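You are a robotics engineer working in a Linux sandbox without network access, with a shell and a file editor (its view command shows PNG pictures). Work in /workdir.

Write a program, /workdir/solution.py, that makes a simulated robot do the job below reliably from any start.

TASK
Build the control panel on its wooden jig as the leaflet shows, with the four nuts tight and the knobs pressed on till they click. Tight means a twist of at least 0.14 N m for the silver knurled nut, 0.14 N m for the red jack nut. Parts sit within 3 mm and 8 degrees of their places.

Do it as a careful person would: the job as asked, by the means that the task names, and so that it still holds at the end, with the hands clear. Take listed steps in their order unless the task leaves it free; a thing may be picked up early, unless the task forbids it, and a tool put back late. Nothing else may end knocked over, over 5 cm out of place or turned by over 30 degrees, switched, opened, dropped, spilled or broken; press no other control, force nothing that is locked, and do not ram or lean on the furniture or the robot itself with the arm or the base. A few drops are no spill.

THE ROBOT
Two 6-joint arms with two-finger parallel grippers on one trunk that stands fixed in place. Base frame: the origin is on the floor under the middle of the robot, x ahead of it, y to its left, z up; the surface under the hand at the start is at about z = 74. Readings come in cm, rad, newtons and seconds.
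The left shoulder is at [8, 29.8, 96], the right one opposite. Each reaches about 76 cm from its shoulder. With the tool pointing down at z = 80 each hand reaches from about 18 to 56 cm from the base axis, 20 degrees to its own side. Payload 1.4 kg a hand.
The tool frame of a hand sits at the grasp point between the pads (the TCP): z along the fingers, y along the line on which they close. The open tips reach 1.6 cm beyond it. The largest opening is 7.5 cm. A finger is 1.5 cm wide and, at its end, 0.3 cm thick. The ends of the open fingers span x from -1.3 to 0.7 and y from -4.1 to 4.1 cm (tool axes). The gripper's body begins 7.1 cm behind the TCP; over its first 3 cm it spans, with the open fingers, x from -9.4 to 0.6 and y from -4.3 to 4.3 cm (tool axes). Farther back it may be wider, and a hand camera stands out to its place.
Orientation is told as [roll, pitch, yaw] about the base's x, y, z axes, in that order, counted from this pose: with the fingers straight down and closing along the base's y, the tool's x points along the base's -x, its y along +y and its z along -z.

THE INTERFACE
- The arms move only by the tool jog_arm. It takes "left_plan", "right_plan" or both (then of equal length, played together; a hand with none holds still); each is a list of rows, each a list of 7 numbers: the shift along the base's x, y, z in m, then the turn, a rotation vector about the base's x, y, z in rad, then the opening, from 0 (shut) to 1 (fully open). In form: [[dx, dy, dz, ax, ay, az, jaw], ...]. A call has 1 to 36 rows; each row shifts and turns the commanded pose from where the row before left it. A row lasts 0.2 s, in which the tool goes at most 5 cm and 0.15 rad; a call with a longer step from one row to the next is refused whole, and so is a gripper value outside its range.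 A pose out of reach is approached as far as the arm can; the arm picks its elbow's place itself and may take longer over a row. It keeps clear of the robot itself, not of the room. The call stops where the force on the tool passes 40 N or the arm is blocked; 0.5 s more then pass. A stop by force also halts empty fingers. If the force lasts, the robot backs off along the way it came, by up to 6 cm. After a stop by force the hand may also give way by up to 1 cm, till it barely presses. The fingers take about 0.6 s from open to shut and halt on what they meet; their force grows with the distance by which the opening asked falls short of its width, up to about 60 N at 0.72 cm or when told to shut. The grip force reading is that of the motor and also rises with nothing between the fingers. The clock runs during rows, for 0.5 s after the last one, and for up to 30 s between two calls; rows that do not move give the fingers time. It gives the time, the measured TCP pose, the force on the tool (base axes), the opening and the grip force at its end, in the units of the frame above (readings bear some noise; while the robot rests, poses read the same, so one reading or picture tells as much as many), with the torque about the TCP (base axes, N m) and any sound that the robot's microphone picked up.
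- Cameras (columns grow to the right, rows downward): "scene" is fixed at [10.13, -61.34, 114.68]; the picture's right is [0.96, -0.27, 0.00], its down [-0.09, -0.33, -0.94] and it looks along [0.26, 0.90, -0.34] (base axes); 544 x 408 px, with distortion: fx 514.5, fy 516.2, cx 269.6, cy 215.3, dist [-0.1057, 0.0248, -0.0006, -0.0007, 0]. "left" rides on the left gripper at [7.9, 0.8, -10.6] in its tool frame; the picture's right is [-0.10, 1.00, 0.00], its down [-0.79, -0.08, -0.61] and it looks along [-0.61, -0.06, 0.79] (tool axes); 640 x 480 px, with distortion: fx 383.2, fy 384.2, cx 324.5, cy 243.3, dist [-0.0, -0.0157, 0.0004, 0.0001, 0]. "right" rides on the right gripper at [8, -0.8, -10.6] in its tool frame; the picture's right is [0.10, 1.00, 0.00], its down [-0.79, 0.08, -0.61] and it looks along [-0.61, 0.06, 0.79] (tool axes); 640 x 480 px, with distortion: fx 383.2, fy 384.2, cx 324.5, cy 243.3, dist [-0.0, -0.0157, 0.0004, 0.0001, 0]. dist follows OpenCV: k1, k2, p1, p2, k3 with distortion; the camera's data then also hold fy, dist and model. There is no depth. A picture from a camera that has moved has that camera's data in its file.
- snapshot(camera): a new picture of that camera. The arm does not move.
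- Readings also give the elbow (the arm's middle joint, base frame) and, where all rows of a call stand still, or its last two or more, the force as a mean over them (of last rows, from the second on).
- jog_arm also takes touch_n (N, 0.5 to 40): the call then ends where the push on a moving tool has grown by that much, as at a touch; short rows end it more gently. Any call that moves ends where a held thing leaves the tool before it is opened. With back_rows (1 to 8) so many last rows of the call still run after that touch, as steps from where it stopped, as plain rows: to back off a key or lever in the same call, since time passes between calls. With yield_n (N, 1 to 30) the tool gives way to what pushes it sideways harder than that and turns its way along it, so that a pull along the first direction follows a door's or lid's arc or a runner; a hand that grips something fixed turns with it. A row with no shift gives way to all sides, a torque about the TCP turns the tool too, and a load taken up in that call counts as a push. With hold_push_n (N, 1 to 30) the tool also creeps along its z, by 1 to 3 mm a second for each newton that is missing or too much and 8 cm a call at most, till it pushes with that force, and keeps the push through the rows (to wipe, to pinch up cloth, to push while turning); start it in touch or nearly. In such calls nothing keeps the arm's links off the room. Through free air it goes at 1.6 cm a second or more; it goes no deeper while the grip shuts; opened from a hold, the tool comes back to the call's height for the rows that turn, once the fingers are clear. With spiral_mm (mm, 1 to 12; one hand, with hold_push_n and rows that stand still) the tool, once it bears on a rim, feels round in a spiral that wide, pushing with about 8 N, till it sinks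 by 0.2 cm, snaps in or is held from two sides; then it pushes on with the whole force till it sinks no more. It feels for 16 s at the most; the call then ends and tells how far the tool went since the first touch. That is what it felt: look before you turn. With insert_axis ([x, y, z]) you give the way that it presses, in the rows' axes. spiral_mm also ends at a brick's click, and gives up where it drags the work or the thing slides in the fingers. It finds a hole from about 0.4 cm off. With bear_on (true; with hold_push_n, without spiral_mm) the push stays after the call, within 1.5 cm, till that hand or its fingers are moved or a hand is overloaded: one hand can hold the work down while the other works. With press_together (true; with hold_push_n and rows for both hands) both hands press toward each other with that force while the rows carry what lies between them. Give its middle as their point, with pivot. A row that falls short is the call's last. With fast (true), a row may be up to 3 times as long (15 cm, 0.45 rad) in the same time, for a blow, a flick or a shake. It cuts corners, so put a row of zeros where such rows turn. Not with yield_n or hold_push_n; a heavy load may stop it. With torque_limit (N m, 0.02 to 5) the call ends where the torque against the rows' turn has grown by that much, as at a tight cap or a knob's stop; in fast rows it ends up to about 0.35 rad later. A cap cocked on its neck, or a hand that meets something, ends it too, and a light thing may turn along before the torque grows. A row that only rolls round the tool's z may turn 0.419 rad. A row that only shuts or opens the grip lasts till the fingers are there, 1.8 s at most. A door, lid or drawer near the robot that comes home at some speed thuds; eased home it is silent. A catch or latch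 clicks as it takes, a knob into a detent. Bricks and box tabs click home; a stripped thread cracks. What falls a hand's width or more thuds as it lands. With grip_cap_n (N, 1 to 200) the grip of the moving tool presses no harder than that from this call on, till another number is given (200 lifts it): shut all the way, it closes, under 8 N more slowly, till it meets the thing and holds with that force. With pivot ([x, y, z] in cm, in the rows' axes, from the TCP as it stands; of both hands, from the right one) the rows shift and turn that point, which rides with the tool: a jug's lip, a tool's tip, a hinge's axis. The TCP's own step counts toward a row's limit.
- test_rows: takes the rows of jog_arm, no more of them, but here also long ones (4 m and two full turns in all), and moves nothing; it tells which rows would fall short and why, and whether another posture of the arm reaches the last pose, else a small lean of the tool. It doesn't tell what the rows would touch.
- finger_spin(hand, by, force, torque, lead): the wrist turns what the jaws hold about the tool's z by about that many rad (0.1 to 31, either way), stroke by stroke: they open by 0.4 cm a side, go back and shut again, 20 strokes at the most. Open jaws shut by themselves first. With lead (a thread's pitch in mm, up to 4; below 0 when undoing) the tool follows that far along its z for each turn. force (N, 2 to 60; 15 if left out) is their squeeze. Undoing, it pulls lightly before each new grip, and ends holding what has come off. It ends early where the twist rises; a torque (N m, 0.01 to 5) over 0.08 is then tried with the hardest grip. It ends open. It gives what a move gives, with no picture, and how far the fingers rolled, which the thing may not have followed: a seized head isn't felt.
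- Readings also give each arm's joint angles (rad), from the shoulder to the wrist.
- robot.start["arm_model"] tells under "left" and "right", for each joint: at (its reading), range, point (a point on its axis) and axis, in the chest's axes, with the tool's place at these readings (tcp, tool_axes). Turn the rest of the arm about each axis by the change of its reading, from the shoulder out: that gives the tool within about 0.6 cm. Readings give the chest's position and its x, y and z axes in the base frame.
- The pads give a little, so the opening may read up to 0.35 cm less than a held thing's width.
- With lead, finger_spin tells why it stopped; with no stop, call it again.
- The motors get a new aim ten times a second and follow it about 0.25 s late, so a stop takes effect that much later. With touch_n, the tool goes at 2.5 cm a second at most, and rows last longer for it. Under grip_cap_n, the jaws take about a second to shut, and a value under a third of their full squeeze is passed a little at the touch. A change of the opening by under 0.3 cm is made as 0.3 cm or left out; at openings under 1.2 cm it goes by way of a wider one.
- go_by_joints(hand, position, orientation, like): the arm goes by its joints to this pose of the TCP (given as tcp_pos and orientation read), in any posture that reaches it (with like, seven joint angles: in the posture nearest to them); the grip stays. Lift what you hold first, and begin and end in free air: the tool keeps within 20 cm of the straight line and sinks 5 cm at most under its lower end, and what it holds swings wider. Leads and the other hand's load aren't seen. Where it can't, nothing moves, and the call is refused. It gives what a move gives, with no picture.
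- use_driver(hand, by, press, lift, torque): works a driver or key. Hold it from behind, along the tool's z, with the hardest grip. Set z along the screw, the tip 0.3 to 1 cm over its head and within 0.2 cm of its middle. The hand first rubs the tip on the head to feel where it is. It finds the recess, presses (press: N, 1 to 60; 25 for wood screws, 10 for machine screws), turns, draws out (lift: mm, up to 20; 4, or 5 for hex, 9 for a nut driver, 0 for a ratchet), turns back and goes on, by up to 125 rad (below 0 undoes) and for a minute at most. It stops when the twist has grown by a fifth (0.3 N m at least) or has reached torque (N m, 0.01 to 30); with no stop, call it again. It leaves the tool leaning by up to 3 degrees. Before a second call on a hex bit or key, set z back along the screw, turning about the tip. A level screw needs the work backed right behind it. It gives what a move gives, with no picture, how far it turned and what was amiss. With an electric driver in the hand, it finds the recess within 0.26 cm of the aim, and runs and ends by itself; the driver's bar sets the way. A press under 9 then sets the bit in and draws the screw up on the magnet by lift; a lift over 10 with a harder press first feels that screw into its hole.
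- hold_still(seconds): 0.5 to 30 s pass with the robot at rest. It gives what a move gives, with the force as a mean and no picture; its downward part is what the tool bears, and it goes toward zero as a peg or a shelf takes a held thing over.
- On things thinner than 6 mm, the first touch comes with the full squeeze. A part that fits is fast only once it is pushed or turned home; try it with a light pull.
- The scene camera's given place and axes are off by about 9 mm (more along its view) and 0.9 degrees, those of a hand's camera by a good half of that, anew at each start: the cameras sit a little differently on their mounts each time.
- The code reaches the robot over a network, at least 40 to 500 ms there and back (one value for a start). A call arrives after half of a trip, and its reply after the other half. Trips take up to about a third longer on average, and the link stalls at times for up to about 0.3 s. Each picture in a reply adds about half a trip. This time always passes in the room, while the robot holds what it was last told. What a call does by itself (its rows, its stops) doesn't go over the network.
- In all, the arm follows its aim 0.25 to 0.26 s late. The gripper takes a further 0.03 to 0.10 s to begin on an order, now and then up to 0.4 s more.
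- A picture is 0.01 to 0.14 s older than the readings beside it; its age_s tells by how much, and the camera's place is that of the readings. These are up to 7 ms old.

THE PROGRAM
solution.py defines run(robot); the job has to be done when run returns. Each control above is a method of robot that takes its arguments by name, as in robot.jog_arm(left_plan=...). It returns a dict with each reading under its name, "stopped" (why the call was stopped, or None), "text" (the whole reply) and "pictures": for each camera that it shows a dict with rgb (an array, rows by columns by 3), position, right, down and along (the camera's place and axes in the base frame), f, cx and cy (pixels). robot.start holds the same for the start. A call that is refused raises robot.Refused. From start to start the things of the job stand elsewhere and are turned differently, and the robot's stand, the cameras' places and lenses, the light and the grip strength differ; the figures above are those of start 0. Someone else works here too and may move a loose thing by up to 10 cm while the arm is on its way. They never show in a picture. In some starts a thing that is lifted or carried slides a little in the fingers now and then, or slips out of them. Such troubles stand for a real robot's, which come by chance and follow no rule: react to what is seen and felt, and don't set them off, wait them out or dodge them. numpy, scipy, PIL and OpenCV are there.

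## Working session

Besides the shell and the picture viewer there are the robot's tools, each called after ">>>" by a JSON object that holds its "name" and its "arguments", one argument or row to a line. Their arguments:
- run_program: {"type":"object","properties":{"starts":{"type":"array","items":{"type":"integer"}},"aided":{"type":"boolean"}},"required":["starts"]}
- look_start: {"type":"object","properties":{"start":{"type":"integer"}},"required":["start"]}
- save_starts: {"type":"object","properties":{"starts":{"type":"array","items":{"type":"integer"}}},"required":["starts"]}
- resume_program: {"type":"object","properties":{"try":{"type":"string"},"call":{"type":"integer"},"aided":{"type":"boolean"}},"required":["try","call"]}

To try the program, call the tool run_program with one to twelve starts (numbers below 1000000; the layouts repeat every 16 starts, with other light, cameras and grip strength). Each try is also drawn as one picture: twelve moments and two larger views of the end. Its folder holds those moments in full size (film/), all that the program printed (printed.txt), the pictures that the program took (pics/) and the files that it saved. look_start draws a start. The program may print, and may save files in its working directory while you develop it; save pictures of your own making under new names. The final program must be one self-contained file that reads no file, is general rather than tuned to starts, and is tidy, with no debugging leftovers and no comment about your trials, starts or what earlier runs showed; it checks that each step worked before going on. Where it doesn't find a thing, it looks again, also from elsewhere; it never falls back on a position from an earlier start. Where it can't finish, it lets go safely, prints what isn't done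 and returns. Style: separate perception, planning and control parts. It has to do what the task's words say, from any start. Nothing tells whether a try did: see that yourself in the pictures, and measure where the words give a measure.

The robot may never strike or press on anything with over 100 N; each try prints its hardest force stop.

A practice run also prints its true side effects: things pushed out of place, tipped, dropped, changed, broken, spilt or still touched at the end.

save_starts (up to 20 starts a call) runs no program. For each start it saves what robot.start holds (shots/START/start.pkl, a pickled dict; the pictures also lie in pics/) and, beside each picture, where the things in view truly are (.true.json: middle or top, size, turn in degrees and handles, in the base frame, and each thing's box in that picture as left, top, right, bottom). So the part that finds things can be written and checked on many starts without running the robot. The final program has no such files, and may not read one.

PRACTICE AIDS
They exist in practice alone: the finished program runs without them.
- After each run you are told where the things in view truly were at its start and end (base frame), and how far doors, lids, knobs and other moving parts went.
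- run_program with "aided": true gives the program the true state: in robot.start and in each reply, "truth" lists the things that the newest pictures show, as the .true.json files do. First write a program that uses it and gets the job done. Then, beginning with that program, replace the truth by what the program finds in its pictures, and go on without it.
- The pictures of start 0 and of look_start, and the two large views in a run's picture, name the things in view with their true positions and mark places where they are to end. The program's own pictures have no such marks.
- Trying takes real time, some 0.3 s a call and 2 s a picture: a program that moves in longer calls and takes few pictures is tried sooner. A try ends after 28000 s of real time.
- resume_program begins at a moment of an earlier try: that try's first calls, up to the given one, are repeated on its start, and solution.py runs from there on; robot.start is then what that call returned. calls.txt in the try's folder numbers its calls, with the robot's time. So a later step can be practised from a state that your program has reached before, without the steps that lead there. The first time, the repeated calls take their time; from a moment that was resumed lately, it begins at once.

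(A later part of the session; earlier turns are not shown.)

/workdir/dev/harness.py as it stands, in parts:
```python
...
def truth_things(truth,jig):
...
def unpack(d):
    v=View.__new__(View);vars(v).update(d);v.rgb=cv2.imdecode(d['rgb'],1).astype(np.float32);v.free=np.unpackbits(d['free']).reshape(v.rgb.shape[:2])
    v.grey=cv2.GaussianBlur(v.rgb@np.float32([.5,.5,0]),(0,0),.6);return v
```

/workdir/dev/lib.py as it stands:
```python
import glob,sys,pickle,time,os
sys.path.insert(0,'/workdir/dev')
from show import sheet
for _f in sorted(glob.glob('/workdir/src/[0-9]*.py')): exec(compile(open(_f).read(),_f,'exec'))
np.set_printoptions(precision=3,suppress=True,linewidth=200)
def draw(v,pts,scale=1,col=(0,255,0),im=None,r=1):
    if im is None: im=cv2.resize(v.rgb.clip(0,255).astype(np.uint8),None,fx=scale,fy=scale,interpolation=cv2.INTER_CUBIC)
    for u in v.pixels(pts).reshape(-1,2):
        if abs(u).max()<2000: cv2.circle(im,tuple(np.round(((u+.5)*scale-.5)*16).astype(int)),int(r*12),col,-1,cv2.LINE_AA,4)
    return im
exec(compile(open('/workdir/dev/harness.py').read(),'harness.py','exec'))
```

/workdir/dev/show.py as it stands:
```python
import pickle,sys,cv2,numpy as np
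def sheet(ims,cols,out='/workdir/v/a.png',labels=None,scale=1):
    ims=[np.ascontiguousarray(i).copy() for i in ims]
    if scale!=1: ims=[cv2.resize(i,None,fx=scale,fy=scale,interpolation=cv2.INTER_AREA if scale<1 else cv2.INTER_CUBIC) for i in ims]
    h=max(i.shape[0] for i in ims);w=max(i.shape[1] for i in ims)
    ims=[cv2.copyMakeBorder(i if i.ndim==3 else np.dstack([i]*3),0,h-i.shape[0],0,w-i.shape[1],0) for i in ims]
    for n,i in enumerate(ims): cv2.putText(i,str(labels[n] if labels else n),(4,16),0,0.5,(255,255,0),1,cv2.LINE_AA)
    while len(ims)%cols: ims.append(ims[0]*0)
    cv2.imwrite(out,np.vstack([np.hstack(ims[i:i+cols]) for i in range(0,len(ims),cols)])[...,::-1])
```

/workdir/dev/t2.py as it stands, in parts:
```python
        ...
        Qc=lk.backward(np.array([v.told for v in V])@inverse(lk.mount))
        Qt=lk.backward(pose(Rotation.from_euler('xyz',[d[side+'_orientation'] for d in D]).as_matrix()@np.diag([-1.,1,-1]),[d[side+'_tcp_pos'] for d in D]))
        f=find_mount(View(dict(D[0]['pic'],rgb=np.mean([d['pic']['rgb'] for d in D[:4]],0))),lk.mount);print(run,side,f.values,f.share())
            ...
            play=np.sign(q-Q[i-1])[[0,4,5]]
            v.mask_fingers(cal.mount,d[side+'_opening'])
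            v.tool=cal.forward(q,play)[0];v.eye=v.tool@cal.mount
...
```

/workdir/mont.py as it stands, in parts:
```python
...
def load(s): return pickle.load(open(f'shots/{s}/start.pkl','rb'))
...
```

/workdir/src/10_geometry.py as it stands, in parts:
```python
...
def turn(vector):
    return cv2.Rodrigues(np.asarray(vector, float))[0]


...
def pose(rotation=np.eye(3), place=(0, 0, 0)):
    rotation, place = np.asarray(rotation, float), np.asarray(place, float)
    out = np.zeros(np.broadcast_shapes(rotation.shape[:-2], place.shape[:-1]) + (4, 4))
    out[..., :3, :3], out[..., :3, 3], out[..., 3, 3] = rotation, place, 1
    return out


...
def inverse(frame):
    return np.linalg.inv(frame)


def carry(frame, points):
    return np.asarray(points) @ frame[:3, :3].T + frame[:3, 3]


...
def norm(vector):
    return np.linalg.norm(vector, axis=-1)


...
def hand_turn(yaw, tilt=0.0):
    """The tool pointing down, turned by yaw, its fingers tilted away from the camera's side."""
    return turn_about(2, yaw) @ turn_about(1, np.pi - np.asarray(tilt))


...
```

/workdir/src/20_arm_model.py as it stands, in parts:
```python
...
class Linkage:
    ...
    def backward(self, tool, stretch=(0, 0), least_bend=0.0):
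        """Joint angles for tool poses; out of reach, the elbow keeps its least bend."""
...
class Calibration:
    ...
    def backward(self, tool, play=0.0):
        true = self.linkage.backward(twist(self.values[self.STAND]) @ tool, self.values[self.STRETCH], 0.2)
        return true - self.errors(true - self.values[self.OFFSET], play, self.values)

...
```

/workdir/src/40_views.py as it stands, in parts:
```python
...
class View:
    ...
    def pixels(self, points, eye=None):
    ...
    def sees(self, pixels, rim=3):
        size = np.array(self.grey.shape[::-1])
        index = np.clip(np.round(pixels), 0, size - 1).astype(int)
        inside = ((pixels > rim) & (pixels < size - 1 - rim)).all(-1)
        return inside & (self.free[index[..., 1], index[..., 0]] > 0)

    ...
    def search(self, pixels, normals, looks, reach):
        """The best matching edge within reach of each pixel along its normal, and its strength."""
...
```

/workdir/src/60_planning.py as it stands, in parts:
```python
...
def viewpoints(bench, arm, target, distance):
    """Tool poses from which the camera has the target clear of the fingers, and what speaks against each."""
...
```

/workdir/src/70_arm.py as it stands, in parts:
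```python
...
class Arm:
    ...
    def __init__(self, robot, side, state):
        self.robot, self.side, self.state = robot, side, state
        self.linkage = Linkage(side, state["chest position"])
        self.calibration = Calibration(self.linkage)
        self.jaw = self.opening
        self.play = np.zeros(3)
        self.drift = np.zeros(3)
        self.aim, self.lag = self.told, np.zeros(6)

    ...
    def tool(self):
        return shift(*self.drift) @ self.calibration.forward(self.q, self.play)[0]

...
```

>>> {"name": "run_program", "arguments": {
  "starts": [0,2,3,4,5,6,7,8,11,13],
  "aided": true
}}

```text
start 0: the program crashed; ended at 116 s after 42 calls; force stops 0; side effects: none; picture: runs/014_start0/film.png
truly, at the start (base frame, cm): large volume potentiometer middle [27.7, 30.6, 75.8], turned -83.0 degrees; large volume potentiometer middle [32.5, 23.9, 75.8], turned -105.0 degrees; blue tone potentiometer middle [38.5, 29.6, 75.8], turned 72.0 degrees; black jack socket middle [41.3, 18.3, 75.0], turned 94.0 degrees; tapered control panel middle [25.3, 2.1, 74.8], turned -86.0 degrees; silver knurled nut middle [44.9, 7.7, 74.4], turned -10.0 degrees; silver knurled nut middle [32.4, -7.6, 74.4], turned -179.0 degrees; silver knurled nut middle [19.3, -3.0, 74.4], turned 29.0 degrees; red jack nut middle [42.7, -10.7, 74.4], turned -179.0 degrees; black skirted knob middle [44.6, 12.7, 74.9], turned 166.0 degrees; black skirted knob middle [23.5, 23.9, 74.9], turned -32.0 degrees; black skirted knob middle [47.7, 26.2, 74.9], turned -9.0 degrees; steel pole piece middle [27.0, -18.0, 75.8], turned -90.0 degrees; steel pole piece middle [31.0, -18.0, 75.8], turned -90.0 degrees; steel pole piece middle [35.0, -18.0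, 75.8], turned -90.0 degrees; steel pole piece middle [39.0, -18.0, 75.8], turned -90.0 degrees
truly, at the end (base frame, cm): large volume potentiometer middle [27.7, 30.6, 75.8], turned -83.0 degrees; large volume potentiometer middle [32.5, 23.9, 75.8], turned -105.0 degrees; blue tone potentiometer middle [38.5, 29.6, 75.8], turned 72.0 degrees; black jack socket middle [41.3, 18.3, 75.0], turned 94.0 degrees; tapered control panel middle [25.3, 2.1, 74.8], turned -86.0 degrees; silver knurled nut middle [44.9, 7.7, 74.4], turned -10.0 degrees; silver knurled nut middle [32.4, -7.6, 74.4], turned -179.0 degrees; silver knurled nut middle [19.3, -3.0, 74.4], turned 29.0 degrees; red jack nut middle [42.7, -10.7, 74.4], turned -179.0 degrees; black skirted knob middle [44.6, 12.7, 74.9], turned 166.0 degrees; black skirted knob middle [23.5, 23.9, 74.9], turned -32.0 degrees; black skirted knob middle [47.7, 26.2, 74.9], turned -9.0 degrees; short spreader middle [36.0, 55.8, 76.4], turned 0.0 degrees; steel pole piece middle [31.0, -18.0, 75.8], turned -90.0 degrees; steel pole piece middle [35.0, -18.0, 75.8], turned -90.0 degrees; leaflet middle [61.4, 8.2, 87.3], turned -90.0 degrees
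Traceback (most recent call last):
  File "solution.py", line 11, in run
    w.get_ready();log.append('|');V=w.look_over(SURVEY,25)
    ~~~~~~~~~~~^^
  File "/workdir/src/80_skills.py", line 74, in get_ready
    self.calibrate(arm)
    ~~~~~~~~~~~~~~^^^^^
  File "/workdir/src/80_skills.py", line 65, in calibrate
    self.go(arm, tools[gaps.min(1).argmax()])
    ~~~~~~~^^^^^^^^^^^^^^^^^^^^^^^^^^^^^^^^^^
  File "/workdir/src/80_skills.py", line 35, in go
    raise Stuck("the hand has no free way")
lib.Stuck: the hand has no free way

start 2: the program ran to its end; ended at 194 s after 79 calls; force stops 0; side effects: none; picture: runs/014_start2/film.png
truly, at the start (base frame, cm): large volume potentiometer middle [54.8, 14.0, 75.8], turned 125.0 degrees; large volume potentiometer middle [39.3, 18.9, 75.8], turned 161.0 degrees; blue tone potentiometer middle [49.4, 23.5, 75.8], turned -155.0 degrees; black jack socket middle [49.1, 13.2, 75.0], turned -8.0 degrees; tapered control panel middle [32.0, 5.0, 75.1], turned -90.0 degrees; silver knurled nut middle [26.6, -4.0, 74.4], turned -92.0 degrees; silver knurled nut middle [48.7, -10.1, 74.4], turned -16.0 degrees; silver knurled nut middle [47.2, 18.7, 74.4], turned -70.0 degrees; red jack nut middle [37.9, 5.5, 74.4], turned 40.0 degrees; black skirted knob middle [52.3, -0.6, 74.9], turned 54.0 degrees; black skirted knob middle [32.6, 17.3, 74.9], turned -179.0 degrees; black skirted knob middle [57.6, 6.3, 74.9], turned -93.0 degrees; steel pole piece middle [37.0, -23.0, 75.8], turned -90.0 degrees; steel pole piece middle [41.0, -23.0, 75.8], turned -90.0 degrees; steel pole piece middle [37.0, -27.0, 75.8], turned -90.0 degrees; steel pole piece middle [45.0, -23.0, 75.8], turned -90.0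 degrees
truly, at the end (base frame, cm): large volume potentiometer middle [54.8, 14.0, 75.8], turned 125.0 degrees; large volume potentiometer middle [39.3, 18.9, 75.8], turned 161.0 degrees; blue tone potentiometer middle [49.4, 23.5, 75.8], turned -155.0 degrees; black jack socket middle [49.1, 13.2, 75.0], turned -8.0 degrees; tapered control panel middle [32.0, 5.0, 75.1], turned -90.0 degrees; silver knurled nut middle [26.6, -4.0, 74.4], turned -92.0 degrees; silver knurled nut middle [48.7, -10.1, 74.4], turned -16.0 degrees; silver knurled nut middle [47.2, 18.7, 74.4], turned -70.0 degrees; black skirted knob middle [52.3, -0.6, 74.9], turned 54.0 degrees; black skirted knob middle [32.6, 17.3, 74.9], turned -179.0 degrees; black skirted knob middle [57.6, 6.3, 74.9], turned -93.0 degrees; green pickup base middle [31.3, -40.5, 76.2], turned -90.0 degrees; grey bar magnet middle [32.5, -56.5, 74.4], turned -90.0 degrees; steel pole piece middle [37.0, -27.0, 75.8], turned -90.0 degrees; grey bar magnet middle [37.5, -56.5, 74.4], turned -90.0 degrees; steel pole piece middle [41.0, -27.0, 75.8], turned -90.0 degrees
l1:55 l1:2 l1:1 l1:2 l1:1 l1:2 l1:0 l1:1 l1:1 r1:60 r1:7 r1:2 r1:2 r1:2 r1:0 r1:0 r1:0 r1:1 | r1:3 r1:0 r0:0 r1:2 r1:1 r1:1 l1:1 l1:0 l1:1 l0:0 l1:1 l1:0 12 79 3.2 [43.   6.1]

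start 3: the program ran to its end; ended at 175 s after 76 calls; force stops 0; side effects: none; picture: runs/014_start3/film.png
truly, at the start (base frame, cm): large volume potentiometer middle [52.7, 6.1, 75.8], turned 16.0 degrees; large volume potentiometer middle [33.6, 7.1, 75.8], turned -55.0 degrees; blue tone potentiometer middle [58.9, -7.8, 75.8], turned 53.0 degrees; black jack socket middle [47.4, -23.5, 75.0], turned -172.0 degrees; tapered control panel middle [35.9, -14.7, 74.7], turned -85.0 degrees; silver knurled nut middle [28.7, 0.8, 74.4], turned -7.0 degrees; silver knurled nut middle [27.8, -22.6, 74.4], turned 11.0 degrees; silver knurled nut middle [52.3, -6.4, 74.4], turned -44.0 degrees; red jack nut middle [33.8, -1.7, 74.4], turned -20.0 degrees; black skirted knob middle [51.3, -1.2, 74.9], turned -22.0 degrees; black skirted knob middle [28.1, -27.9, 74.9], turned -126.0 degrees; black skirted knob middle [47.7, -30.2, 74.9], turned -158.0 degrees; steel pole piece middle [37.0, -38.0, 75.8], turned -90.0 degrees; steel pole piece middle [41.0, -38.0, 75.8], turned -90.0 degrees; steel pole piece middle [45.0, -38.0, 75.8], turned -90.0 degrees; steel pole piece middle [37.0, -42.0, 75.8], turned -90.0 degrees
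truly, at the end (base frame, cm): large volume potentiometer middle [52.7, 6.1, 75.8], turned 16.0 degrees; large volume potentiometer middle [33.6, 7.1, 75.8], turned -55.0 degrees; blue tone potentiometer middle [58.9, -7.8, 75.8], turned 53.0 degrees; tapered control panel middle [35.9, -14.7, 74.7], turned -85.0 degrees; silver knurled nut middle [28.7, 0.8, 74.4], turned -7.0 degrees; silver knurled nut middle [27.8, -22.6, 74.4], turned 11.0 degrees; silver knurled nut middle [52.3, -6.4, 74.4], turned -44.0 degrees; red jack nut middle [33.8, -1.7, 74.4], turned -20.0 degrees; black skirted knob middle [51.3, -1.2, 74.9], turned -22.0 degrees; black skirted knob middle [28.1, -27.9, 74.9], turned -126.0 degrees; black skirted knob middle [47.7, -30.2, 74.9], turned -158.0 degrees; steel pole piece middle [37.0, -42.0, 75.8], turned -90.0 degrees; steel pole piece middle [37.0, -38.0, 75.8], turned -90.0 degrees; steel pole piece middle [41.0, -42.0, 75.8], turned -90.0 degrees; steel pole piece middle [41.0, -38.0, 75.8], turned -90.0 degrees; green pickup base middle [31.3, -55.5, 76.2], turned -90.0 degrees
l1:106 l1:7 l1:4 l1:0 l1:1 l1:1 l1:1 l1:1 l1:1 r1:94 r0:0 r1:9 r1:0 r1:1 r1:3 r1:2 r1:1 r1:0 | r1:2 r1:2 r0:0 r1:3 r1:1 r1:1 r1:2 r1:1 r0:0 r1:1 l1:0 l1:2 12 76 3.1 [ 42.2 -11.7]

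start 4: the program ran to its end; ended at 203 s after 77 calls; force stops 0; side effects: none; picture: runs/014_start4/film.png
truly, at the start (base frame, cm): large volume potentiometer middle [54.8, 8.5, 75.8], turned 37.0 degrees; large volume potentiometer middle [53.0, -2.3, 75.8], turned 115.0 degrees; blue tone potentiometer middle [26.1, 12.2, 75.8], turned 53.0 degrees; black jack socket middle [46.3, 8.0, 75.0], turned 94.0 degrees; tapered control panel middle [27.0, -5.0, 75.1], turned -90.0 degrees; silver knurled nut middle [26.7, -29.3, 74.4], turned -9.0 degrees; silver knurled nut middle [37.4, 8.3, 74.4], turned 117.0 degrees; silver knurled nut middle [33.0, -13.0, 74.4], turned 170.0 degrees; red jack nut middle [26.3, -17.1, 74.4], turned 23.0 degrees; black skirted knob middle [48.4, -12.2, 74.9], turned -22.0 degrees; black skirted knob middle [45.6, -17.7, 74.9], turned -170.0 degrees; black skirted knob middle [32.7, -4.6, 74.9], turned 137.0 degrees; steel pole piece middle [32.0, -33.0, 75.8], turned -90.0 degrees; steel pole piece middle [36.0, -33.0, 75.8], turned -90.0 degrees; steel pole piece middle [40.0, -33.0, 75.8], turned -90.0 degrees; steel pole piece middle [44.0, -33.0, 75.8], turned -90.0 degrees
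truly, at the end (base frame, cm): large volume potentiometer middle [54.8, 8.5, 75.8], turned 37.0 degrees; large volume potentiometer middle [53.0, -2.3, 75.8], turned 115.0 degrees; blue tone potentiometer middle [26.1, 12.2, 75.8], turned 53.0 degrees; tapered control panel middle [27.0, -5.0, 75.1], turned -90.0 degrees; silver knurled nut middle [26.7, -29.3, 74.4], turned -9.0 degrees; silver knurled nut middle [37.4, 8.3, 74.4], turned 117.0 degrees; silver knurled nut middle [33.0, -13.0, 74.4], turned 170.0 degrees; red jack nut middle [26.3, -17.1, 74.4], turned 23.0 degrees; black skirted knob middle [48.4, -12.2, 74.9], turned -22.0 degrees; black skirted knob middle [45.6, -17.7, 74.9], turned -170.0 degrees; black skirted knob middle [32.7, -4.6, 74.9], turned 137.0 degrees; steel pole piece middle [32.0, -37.0, 75.8], turned -90.0 degrees; green pickup base middle [26.3, -50.5, 76.2], turned -90.0 degrees; steel pole piece middle [32.0, -33.0, 75.8], turned -90.0 degrees; steel pole piece middle [36.0, -37.0, 75.8], turned -90.0 degrees; steel pole piece middle [36.0, -33.0, 75.8], turned -90.0 degrees
l1:55 l1:4 l1:2 l1:1 l1:2 l1:1 l1:1 l1:0 l1:1 r1:61 r1:4 r1:4 r1:1 r1:1 r1:2 r1:2 r1:1 r1:1 | r0:0 r1:2 r0:0 r1:1 r1:1 r1:1 r1:1 l1:0 l1:2 l1:1 l1:1 l1:1 12 77 3.4 [37.5 -5.3]

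start 5: the program ran to its end; ended at 190 s after 77 calls; force stops 0; side effects: none; picture: runs/014_start5/film.png
truly, at the start (base frame, cm): large volume potentiometer middle [35.4, 12.0, 75.8], turned -135.0 degrees; large volume potentiometer middle [41.3, 16.1, 75.8], turned -159.0 degrees; blue tone potentiometer middle [26.7, 7.1, 75.8], turned -108.0 degrees; black jack socket middle [59.4, 14.6, 75.0], turned -6.0 degrees; tapered control panel middle [33.1, -7.6, 74.9], turned -53.0 degrees; silver knurled nut middle [47.8, 13.1, 74.4], turned -67.0 degrees; silver knurled nut middle [32.2, -19.7, 74.4], turned -158.0 degrees; silver knurled nut middle [54.7, -0.3, 74.4], turned -131.0 degrees; red jack nut middle [47.8, -23.1, 74.4], turned -165.0 degrees; black skirted knob middle [37.0, 5.3, 74.9], turned -119.0 degrees; black skirted knob middle [56.2, -7.1, 74.9], turned 107.0 degrees; black skirted knob middle [48.8, 4.2, 74.9], turned -2.0 degrees; steel pole piece middle [37.0, -28.0, 75.8], turned -90.0 degrees; steel pole piece middle [41.0, -28.0, 75.8], turned -90.0 degrees; steel pole piece middle [37.0, -32.0, 75.8], turned -90.0 degrees; steel pole piece middle [45.0, -28.0, 75.8], turned -90.0 degrees
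truly, at the end (base frame, cm): large volume potentiometer middle [35.4, 12.0, 75.8], turned -135.0 degrees; large volume potentiometer middle [41.3, 16.1, 75.8], turned -159.0 degrees; blue tone potentiometer middle [26.7, 7.1, 75.8], turned -108.0 degrees; black jack socket middle [59.4, 14.6, 75.0], turned -6.0 degrees; tapered control panel middle [33.1, -7.6, 74.9], turned -53.0 degrees; silver knurled nut middle [47.8, 13.1, 74.4], turned -67.0 degrees; silver knurled nut middle [32.2, -19.7, 74.4], turned -158.0 degrees; silver knurled nut middle [54.7, -0.3, 74.4], turned -131.0 degrees; black skirted knob middle [37.0, 5.3, 74.9], turned -119.0 degrees; black skirted knob middle [56.2, -7.1, 74.9], turned 107.0 degrees; black skirted knob middle [48.8, 4.2, 74.9], turned -2.0 degrees; green pickup base middle [31.3, -45.5, 76.2], turned -90.0 degrees; steel pole piece middle [37.0, -32.0, 75.8], turned -90.0 degrees; steel pole piece middle [41.0, -32.0, 75.8], turned -90.0 degrees; steel pole piece middle [37.0, -28.0, 75.8], turned -90.0 degrees; steel pole piece middle [41.0, -28.0, 75.8], turned -90.0 degrees
l1:30 l1:3 l1:1 l1:3 l1:1 l1:1 l1:1 l1:1 l1:1 r1:29 r1:2 r1:3 r1:2 r1:1 r1:0 r1:1 r1:1 r1:1 | r1:3 r1:2 r0:0 r1:1 r1:0 r1:1 r1:1 l1:1 l1:1 l1:1 l1:1 l1:1 12 77 3.3 [42.6  0.1]

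start 6: the program ran to its end; ended at 210 s after 77 calls; force stops 0; side effects: none; picture: runs/014_start6/film.png
truly, at the start (base frame, cm): large volume potentiometer middle [59.1, 9.4, 75.8], turned 139.0 degrees; large volume potentiometer middle [35.9, 20.3, 75.8], turned -171.0 degrees; blue tone potentiometer middle [60.1, -4.4, 75.8], turned -53.0 degrees; black jack socket middle [48.4, 12.0, 75.0], turned 140.0 degrees; tapered control panel middle [37.0, 0.0, 75.1], turned -90.0 degrees; silver knurled nut middle [42.0, -9.6, 74.4], turned -102.0 degrees; silver knurled nut middle [33.1, -4.0, 74.4], turned 34.0 degrees; silver knurled nut middle [41.5, -21.7, 74.4], turned -137.0 degrees; red jack nut middle [53.5, 8.6, 74.4], turned -150.0 degrees; black skirted knob middle [54.3, -4.3, 74.9], turned -75.0 degrees; black skirted knob middle [40.8, -14.9, 74.9], turned 73.0 degrees; black skirted knob middle [56.4, -13.5, 74.9], turned -35.0 degrees; steel pole piece middle [42.0, -28.0, 75.8], turned -90.0 degrees; steel pole piece middle [46.0, -28.0, 75.8], turned -90.0 degrees; steel pole piece middle [42.0, -32.0, 75.8], turned -90.0 degrees; steel pole piece middle [50.0, -28.0, 75.8], turned -90.0 degrees
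truly, at the end (base frame, cm): large volume potentiometer middle [59.1, 9.4, 75.8], turned 139.0 degrees; large volume potentiometer middle [35.9, 20.3, 75.8], turned -171.0 degrees; blue tone potentiometer middle [60.1, -4.4, 75.8], turned -53.0 degrees; black jack socket middle [48.4, 12.0, 75.0], turned 140.0 degrees; tapered control panel middle [37.0, 0.0, 75.1], turned -90.0 degrees; silver knurled nut middle [42.0, -9.6, 74.4], turned -102.0 degrees; silver knurled nut middle [33.1, -4.0, 74.4], turned 34.0 degrees; silver knurled nut middle [41.5, -21.7, 74.4], turned -137.0 degrees; red jack nut middle [53.5, 8.6, 74.4], turned -150.0 degrees; black skirted knob middle [54.3, -4.3, 74.9], turned -75.0 degrees; black skirted knob middle [40.8, -14.9, 74.9], turned 73.0 degrees; black skirted knob middle [56.4, -13.5, 74.9], turned -35.0 degrees; green pickup base middle [36.3, -45.5, 76.2], turned -90.0 degrees; steel pole piece middle [42.0, -32.0, 75.8], turned -90.0 degrees; steel pole piece middle [42.0, -28.0, 75.8], turned -90.0 degrees; steel pole piece middle [46.0, -32.0, 75.8], turned -90.0 degrees
l1:79 l1:4 l1:2 l1:3 l1:2 l1:1 l1:4 l1:1 l1:1 r1:80 r1:7 r1:4 r1:2 r1:1 r1:1 r1:0 r1:0 r1:1 | r0:0 r1:2 r0:0 r1:1 r1:0 r1:1 l1:2 l1:2 l1:2 l1:1 l1:1 l0:0 12 77 3.0 [45.9 -0.2]

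start 7: the program ran to its end; ended at 175 s after 77 calls; force stops 0; side effects: none; picture: runs/014_start7/film.png
truly, at the start (base frame, cm): large volume potentiometer middle [55.5, 1.6, 75.8], turned -78.0 degrees; large volume potentiometer middle [33.8, 3.6, 75.8], turned -1.0 degrees; blue tone potentiometer middle [42.6, 4.0, 75.8], turned -148.0 degrees; black jack socket middle [53.2, 6.9, 75.0], turned 156.0 degrees; tapered control panel middle [32.0, -11.7, 74.1], turned -91.0 degrees; silver knurled nut middle [41.4, -22.6, 74.4], turned 117.0 degrees; silver knurled nut middle [50.3, -20.5, 74.4], turned -100.0 degrees; silver knurled nut middle [42.9, -31.1, 74.4], turned 58.0 degrees; red jack nut middle [49.3, -2.0, 74.4], turned 128.0 degrees; black skirted knob middle [34.3, 9.7, 74.9], turned -175.0 degrees; black skirted knob middle [49.3, -28.0, 74.9], turned -122.0 degrees; black skirted knob middle [43.8, -16.3, 74.9], turned 175.0 degrees; short spreader middle [41.0, 35.8, 76.4], turned 0.0 degrees; steel pole piece middle [32.0, -38.0, 75.8], turned -90.0 degrees; steel pole piece middle [36.0, -38.0, 75.8], turned -90.0 degrees; steel pole piece middle [40.0, -38.0, 75.8], turned -90.0 degrees
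truly, at the end (base frame, cm): large volume potentiometer middle [55.5, 1.6, 75.8], turned -78.0 degrees; large volume potentiometer middle [33.8, 3.6, 75.8], turned -1.0 degrees; blue tone potentiometer middle [42.6, 4.0, 75.8], turned -148.0 degrees; black jack socket middle [53.2, 6.9, 75.0], turned 156.0 degrees; tapered control panel middle [32.0, -11.7, 74.1], turned -91.0 degrees; silver knurled nut middle [41.4, -22.6, 74.4], turned 117.0 degrees; silver knurled nut middle [42.9, -31.1, 74.4], turned 58.0 degrees; red jack nut middle [49.3, -2.0, 74.4], turned 128.0 degrees; black skirted knob middle [34.3, 9.7, 74.9], turned -175.0 degrees; black skirted knob middle [43.8, -16.3, 74.9], turned 175.0 degrees; steel pole piece middle [32.0, -42.0, 75.8], turned -90.0 degrees; steel pole piece middle [32.0, -38.0, 75.8], turned -90.0 degrees; steel pole piece middle [36.0, -42.0, 75.8], turned -90.0 degrees; steel pole piece middle [36.0, -38.0, 75.8], turned -90.0 degrees; steel pole piece middle [40.0, -42.0, 75.8], turned -90.0 degrees; steel pole piece middle [40.0, -38.0, 75.8], turned -90.0 degrees
l1:100 l1:2 l1:3 l1:2 l1:0 l1:1 l1:1 l1:1 l1:1 r1:97 r1:7 r0:0 r1:2 r1:1 r1:1 r1:1 r1:1 r1:1 | r1:2 r1:1 r0:0 r1:2 r1:1 r1:1 r1:1 r1:2 r0:0 l1:1 l1:2 l1:1 12 77 3.5 [ 38.2 -10.5]

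start 8: the program ran to its end; ended at 202 s after 77 calls; force stops 0; side effects: none; picture: runs/014_start8/film.png
truly, at the start (base frame, cm): large volume potentiometer middle [43.5, 8.6, 75.8], turned 128.0 degrees; large volume potentiometer middle [51.1, 0.6, 75.8], turned -91.0 degrees; blue tone potentiometer middle [51.4, -8.5, 75.8], turned 172.0 degrees; black jack socket middle [35.6, 3.1, 75.0], turned -85.0 degrees; tapered control panel middle [28.5, -9.0, 74.8], turned -82.0 degrees; silver knurled nut middle [39.7, -20.5, 74.4], turned -70.0 degrees; silver knurled nut middle [56.8, -20.6, 74.4], turned 145.0 degrees; silver knurled nut middle [32.1, -31.2, 74.4], turned 98.0 degrees; red jack nut middle [35.6, -14.0, 74.4], turned 154.0 degrees; black skirted knob middle [37.8, -8.2, 74.9], turned -171.0 degrees; black skirted knob middle [57.3, -13.9, 74.9], turned 172.0 degrees; black skirted knob middle [48.0, -27.3, 74.9], turned 163.0 degrees; steel pole piece middle [37.0, -33.0, 75.8], turned -90.0 degrees; steel pole piece middle [41.0, -33.0, 75.8], turned -90.0 degrees; steel pole piece middle [37.0, -37.0, 75.8], turned -90.0 degrees; steel pole piece middle [45.0, -33.0, 75.8], turned -90.0 degrees
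truly, at the end (base frame, cm): large volume potentiometer middle [43.5, 8.6, 75.8], turned 128.0 degrees; large volume potentiometer middle [59.7, 5.0, 75.8], turned -89.0 degrees; blue tone potentiometer middle [51.4, -8.5, 75.8], turned 172.0 degrees; black jack socket middle [35.6, 3.1, 75.0], turned -85.0 degrees; tapered control panel middle [28.5, -9.0, 74.8], turned -82.0 degrees; silver knurled nut middle [39.7, -20.5, 74.4], turned -70.0 degrees; silver knurled nut middle [56.8, -20.6, 74.4], turned 145.0 degrees; silver knurled nut middle [32.1, -31.2, 74.4], turned 98.0 degrees; red jack nut middle [35.6, -14.0, 74.4], turned 154.0 degrees; black skirted knob middle [37.8, -8.2, 74.9], turned -171.0 degrees; black skirted knob middle [57.3, -13.9, 74.9], turned 172.0 degrees; black skirted knob middle [48.0, -27.3, 74.9], turned 163.0 degrees; green pickup base middle [31.3, -50.5, 76.2], turned -90.0 degrees; steel pole piece middle [37.0, -37.0, 75.8], turned -90.0 degrees; steel pole piece middle [37.0, -33.0, 75.8], turned -90.0 degrees; steel pole piece middle [41.0, -37.0, 75.8], turned -90.0 degrees
l1:61 l1:4 l1:2 l1:2 l1:2 l1:1 l1:1 l1:1 l1:1 r1:58 r1:4 r1:4 r1:3 r1:1 r1:1 r1:1 r1:1 r1:1 | r0:0 r1:2 r0:0 r1:1 r1:1 r1:1 r1:0 r1:1 l1:1 l1:2 l1:2 l1:1 12 77 3.1 [42.8 -5.2]

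start 11: the program ran to its end; ended at 168 s after 76 calls; force stops 0; side effects: none; picture: runs/014_start11/film.png
truly, at the start (base frame, cm): large volume potentiometer middle [45.3, 1.7, 75.8], turned -101.0 degrees; large volume potentiometer middle [27.7, 5.2, 75.8], turned 166.0 degrees; blue tone potentiometer middle [35.4, 2.3, 75.8], turned 124.0 degrees; black jack socket middle [37.2, 7.7, 75.0], turned -98.0 degrees; tapered control panel middle [24.6, -10.2, 75.1], turned -94.0 degrees; silver knurled nut middle [42.2, -22.6, 74.4], turned -146.0 degrees; silver knurled nut middle [41.5, -12.4, 74.4], turned -39.0 degrees; red jack nut middle [25.5, -16.9, 74.4], turned 146.0 degrees; black skirted knob middle [34.3, -28.6, 74.9], turned 142.0 degrees; black skirted knob middle [24.0, -24.6, 74.9], turned -109.0 degrees; black skirted knob middle [44.1, -32.5, 74.9], turned -117.0 degrees; steel pole piece middle [35.0, -38.0, 75.8], turned -90.0 degrees; steel pole piece middle [39.0, -38.0, 75.8], turned -90.0 degrees; steel pole piece middle [31.0, -38.0, 75.8], turned -90.0 degrees; steel pole piece middle [27.0, -38.0, 75.8], turned -90.0 degrees; steel pole piece middle [35.0, -42.0, 75.8], turned -90.0 degrees
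truly, at the end (base frame, cm): large volume potentiometer middle [45.3, 1.7, 75.8], turned -101.0 degrees; large volume potentiometer middle [27.7, 5.2, 75.8], turned 166.0 degrees; blue tone potentiometer middle [35.4, 2.3, 75.8], turned 124.0 degrees; black jack socket middle [37.2, 7.7, 75.0], turned -98.0 degrees; tapered control panel middle [24.6, -10.2, 75.1], turned -94.0 degrees; silver knurled nut middle [42.2, -22.6, 74.4], turned -146.0 degrees; silver knurled nut middle [41.5, -12.4, 74.4], turned -39.0 degrees; red jack nut middle [25.5, -16.9, 74.4], turned 146.0 degrees; black skirted knob middle [34.3, -28.6, 74.9], turned 142.0 degrees; black skirted knob middle [24.0, -24.6, 74.9], turned -109.0 degrees; black skirted knob middle [44.1, -32.5, 74.9], turned -117.0 degrees; steel pole piece middle [27.0, -42.0, 75.8], turned -90.0 degrees; steel pole piece middle [27.0, -38.0, 75.8], turned -90.0 degrees; steel pole piece middle [31.0, -42.0, 75.8], turned -90.0 degrees; steel pole piece middle [31.0, -38.0, 75.8], turned -90.0 degrees; steel pole piece middle [35.0, -42.0, 75.8], turned -90.0 degrees
l1:123 l1:3 l1:3 l1:2 l1:2 l1:1 l1:1 l1:1 l1:1 r1:123 r1:2 r1:2 r1:1 r1:1 r1:1 r1:1 r1:1 r1:0 | r1:1 r1:2 r0:0 r1:1 r1:1 r1:1 r1:1 r1:0 r1:1 r1:1 l1:1 l1:1 12 76 3.4 [ 32.5 -10.4]

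start 13: the program ran to its end; ended at 184 s after 79 calls; force stops 0; side effects: none; picture: runs/014_start13/film.png
truly, at the start (base frame, cm): large volume potentiometer middle [33.1, 21.5, 75.8], turned 35.0 degrees; large volume potentiometer middle [54.9, 4.4, 75.8], turned -112.0 degrees; blue tone potentiometer middle [59.7, -1.2, 75.8], turned 114.0 degrees; black jack socket middle [63.5, 10.5, 75.0], turned 139.0 degrees; tapered control panel middle [36.1, 6.5, 75.1], turned -94.0 degrees; silver knurled nut middle [43.0, 3.9, 74.4], turned -21.0 degrees; silver knurled nut middle [49.2, -14.2, 74.4], turned -3.0 degrees; silver knurled nut middle [45.1, -8.2, 74.4], turned 15.0 degrees; red jack nut middle [55.8, 13.5, 74.4], turned 47.0 degrees; black skirted knob middle [52.5, 18.5, 74.9], turned 94.0 degrees; black skirted knob middle [52.7, 23.5, 74.9], turned 26.0 degrees; green pickup base middle [36.3, -40.5, 76.2], turned -90.0 degrees; grey bar magnet middle [37.5, -56.5, 74.4], turned -90.0 degrees; steel pole piece middle [42.0, -27.0, 75.8], turned -90.0 degrees; grey bar magnet middle [42.5, -56.5, 74.4], turned -90.0 degrees; steel pole piece middle [46.0, -27.0, 75.8], turned -90.0 degrees
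truly, at the end (base frame, cm): large volume potentiometer middle [33.1, 21.5, 75.8], turned 35.0 degrees; large volume potentiometer middle [54.9, 4.4, 75.8], turned -112.0 degrees; blue tone potentiometer middle [59.7, -1.2, 75.8], turned 114.0 degrees; black jack socket middle [63.5, 10.5, 75.0], turned 139.0 degrees; tapered control panel middle [36.1, 6.5, 75.1], turned -94.0 degrees; silver knurled nut middle [49.2, -14.2, 74.4], turned -3.0 degrees; silver knurled nut middle [45.1, -8.2, 74.4], turned 15.0 degrees; red jack nut middle [55.8, 13.5, 74.4], turned 47.0 degrees; black skirted knob middle [52.5, 18.5, 74.9], turned 94.0 degrees; black skirted knob middle [52.7, 23.5, 74.9], turned 26.0 degrees; black skirted knob middle [62.9, -10.3, 74.9], turned 72.0 degrees; green pickup base middle [36.3, -40.5, 76.2], turned -90.0 degrees; grey bar magnet middle [37.5, -56.5, 74.4], turned -90.0 degrees; steel pole piece middle [42.0, -27.0, 75.8], turned -90.0 degrees; grey bar magnet middle [42.5, -56.5, 74.4], turned -90.0 degrees; steel pole piece middle [42.0, -23.0, 75.8], turned -90.0 degrees
l0:0 l1:86 l1:3 l1:1 l1:1 l1:0 l1:1 l1:3 l1:1 l1:1 r1:97 r1:4 r1:2 r1:1 r1:1 r1:1 r1:1 r1:1 r1:1 | r1:3 r1:1 r0:0 r1:2 r1:1 r1:1 l1:2 l1:2 l1:2 l1:2 l1:1 l0:0 12 79 3.1 [45.8  5. ]
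```

```bash
cd /workdir; cat >> dev/harness.py <<'E'

JIGS={0:(33,10),1:(38,5),2:(43,5),3:(43,-10),4:(38,-5),5:(43,0),6:(48,0),7:(38,-10),8:(43,-5),9:(38,-5),10:(38,10),11:(33,-10),12:(38,10),13:(48,5),14:(48,0),15:(33,5)}
def jig_of(n): return np.array(JIGS[n%16])+[.1,0]
def load_survey(d):
    D=pickle.load(open(d+'/survey.pkl','rb'));n=int(re.search(r'start(\d+)',d).group(1))
    return [unpack(v) for v in D['views']],truth_things(D['truth'],jig_of(n)),D
E
cat > dev/s1.py <<'E'
from lib import *
ims=[];L=[]
for d in sorted(glob.glob('/workdir/runs/01[34]*')):
    if not os.path.exists(d+'/survey.pkl'): continue
    V,T,D=load_survey(d)
    p=[t for t in T if t.kind is PLATE][0]
    v=min(V,key=lambda v:norm(v.pixels(p.place)-[320,120]))
    ims.append(v.rgb[:300].astype(np.uint8));L.append(d[-12:])
sheet(ims,3,labels=L,scale=.8)
E
cd dev; python s1.py
```

```text
(no output)
```

View /workdir/v/a.png

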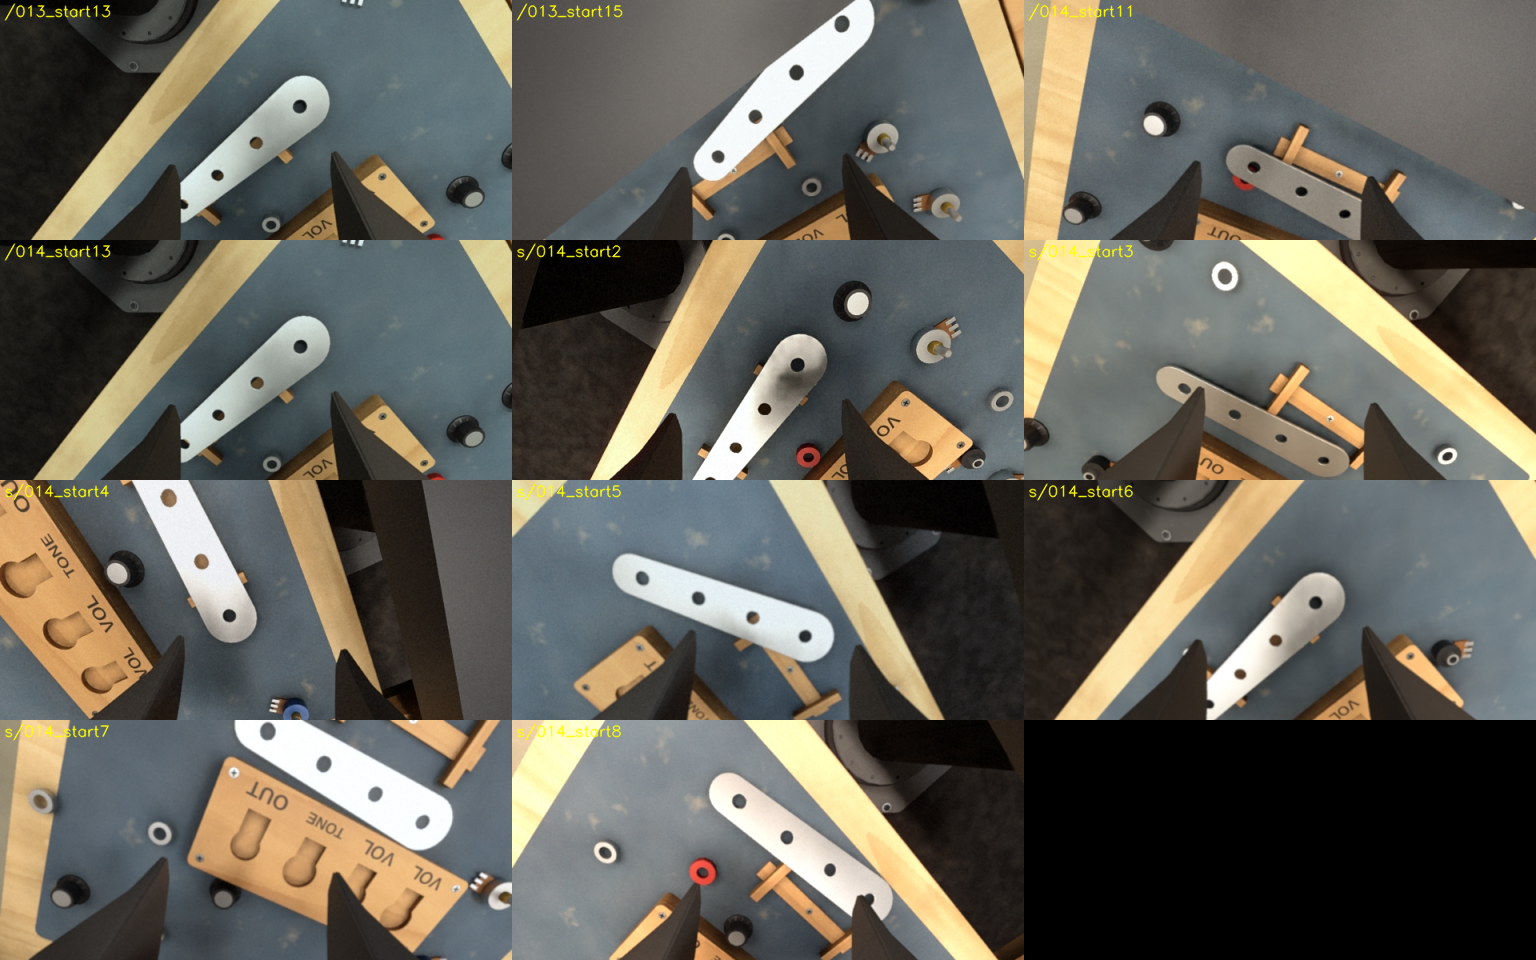

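```bash
cd /workdir; ls runs/013_start15/film; cat > dev/s2.py <<'E'
from lib import *
fs=sorted(glob.glob('/workdir/runs/013_start15/film/*'))
ims=[cv2.imread(f)[...,::-1] for f in fs[-3:]]+[cv2.imread('/workdir/shots/15/pics/000_scene.png')[...,::-1]]
ims=[cv2.resize(i,(640,480)) for i in ims]
sheet(ims,2)
E
cd dev; python s2.py
```

```text
00_0s.png
01_13s.png
02_25s.png
03_32s.png
04_43s.png
05_54s.png
06_66s.png
07_77s.png
08_91s.png
09_98s.png
10_114s.png
11_125s.png
```

View /workdir/v/a.png

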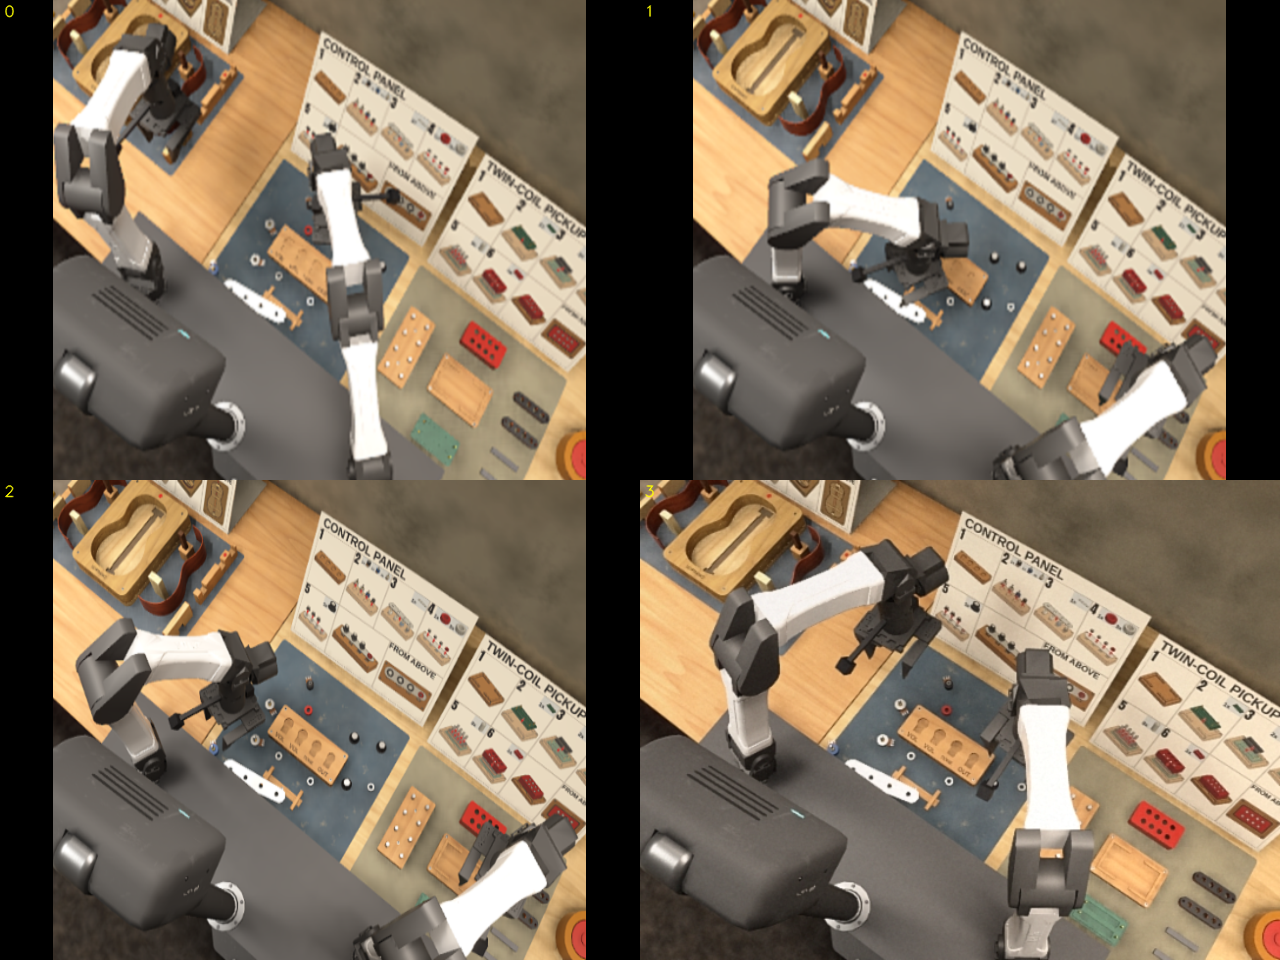

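```bash
cd /workdir; cat > dev/s3.py <<'E'
from lib import *
ims=[]
for d,idx in (('014_start4',None),('013_start15',None),('014_start11',None)):
    V,T,D=load_survey('/workdir/runs/'+d);S=D['stand'][0]
    sc=[]
    for v in V:
        e=carry(inverse(S),v.eye[:3,3]);pts=carry(S,np.c_[np.full(200,16.5),np.linspace(-50,50,200),np.full(200,89.5)])
        front=carry(inverse(v.eye),pts)[:,2]>3
        sc.append((v.sees(v.pixels(pts))&front).sum())
    for i in np.argsort(sc)[::-1][:3]:
        v=V[i];im=None
        for z,c in((89.5,(0,255,0)),(86.5,(255,0,255))):
            pts=carry(S,np.c_[np.full(200,16.5),np.linspace(-50,50,200),np.full(200,z)]);pts=pts[carry(inverse(v.eye),pts)[:,2]>3]
            im=draw(v,pts,1,c,im,1.5)
        ims.append((im/255.)**.6*255);print(d,i,carry(inverse(S),v.eye[:3,3]))
sheet([i.astype(np.uint8)[:380] for i in ims],3,scale=.7)
E
cd dev; python s3.py
cat > fake.py <<'E'
from lib import *
class Fake:
    Refused=ValueError
    def __init__(s):
        s.p={'left':pose(hand_turn(0),(27,42,96)),'right':pose(hand_turn(0),(27,-42,96))};s.o={'left':7.5,'right':7.5};s.n=0;s.rows=0;s.start=s.reply()
    def reply(s):
        r={'chest position':[0,0,96],'stopped':None,'text':''}
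        for k,p in s.p.items():
            r[k+'_tcp_pos']=p[:3,3].copy();r[k+'_orientation']=Rotation.from_matrix(p[:3,:3]@np.diag([-1.,1,-1])).as_euler('xyz');r[k+'_opening']=s.o[k];r[k+'_contact_force']=[0,0,0]
        return r
    def jog_arm(s,**k):
        s.n+=1
        for side in s.p:
            for r in k.get(side+'_plan',()):
                r=np.array(r);assert norm(r[:3])<.05 and norm(r[3:6])<.15,r
                s.p[side]=pose(turn(r[3:6])@s.p[side][:3,:3],s.p[side][:3,3]+100*r[:3]);s.o[side]=7.5*r[6];s.rows+=1
        return s.reply()
def fake_worker(jig,cls=None):
    w=(cls or Worker)(Fake())
    for a in w.arms: a.calibration.values[:2]=jig
    w.bench.platform.frame=w.arms[0].calibration.stand
    return w
E
cat > s4.py <<'E'
from fake import *
rng=np.random.default_rng(0)
for jig in((33,10),(48,0),(33,-10)):
    w=fake_worker(jig);bad=0;t0=time.time()
    for a in w.arms:
        tools=np.vstack([viewpoints(w.bench,a,np.array([0,y,0]),d)[0] for y in(-3,3) for d in (19,26)]);w.out=None
        for i in range(60):
            T=tools[rng.integers(len(tools))]
            try: w.go(a,T)
            except Stuck:
                bad+=1;print(jig,a.side,a.tool[:3,3],a.q,'->',T[:3,3],a.calibration.backward(T))
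    print(jig,bad,time.time()-t0)
E
python s4.py | tail -20
```

```text
014_start4 6 [22.166 -4.115 98.907]
014_start4 5 [ 21.418 -16.787  98.921]
014_start4 11 [20.568 16.159 99.209]
013_start15 11 [14.135 24.776 99.356]
013_start15 6 [14.593 13.721 99.268]
013_start15 5 [14.499 -5.471 98.651]
014_start11 5 [ 14.802 -19.185  98.105]
014_start11 6 [15.047 -7.244 98.023]
014_start11 9 [15.098  4.71  97.667]
(33, 10) 0 1.1367998123168945
(48, 0) 0 1.044090747833252
(33, -10) 0 1.1439778804779053
```

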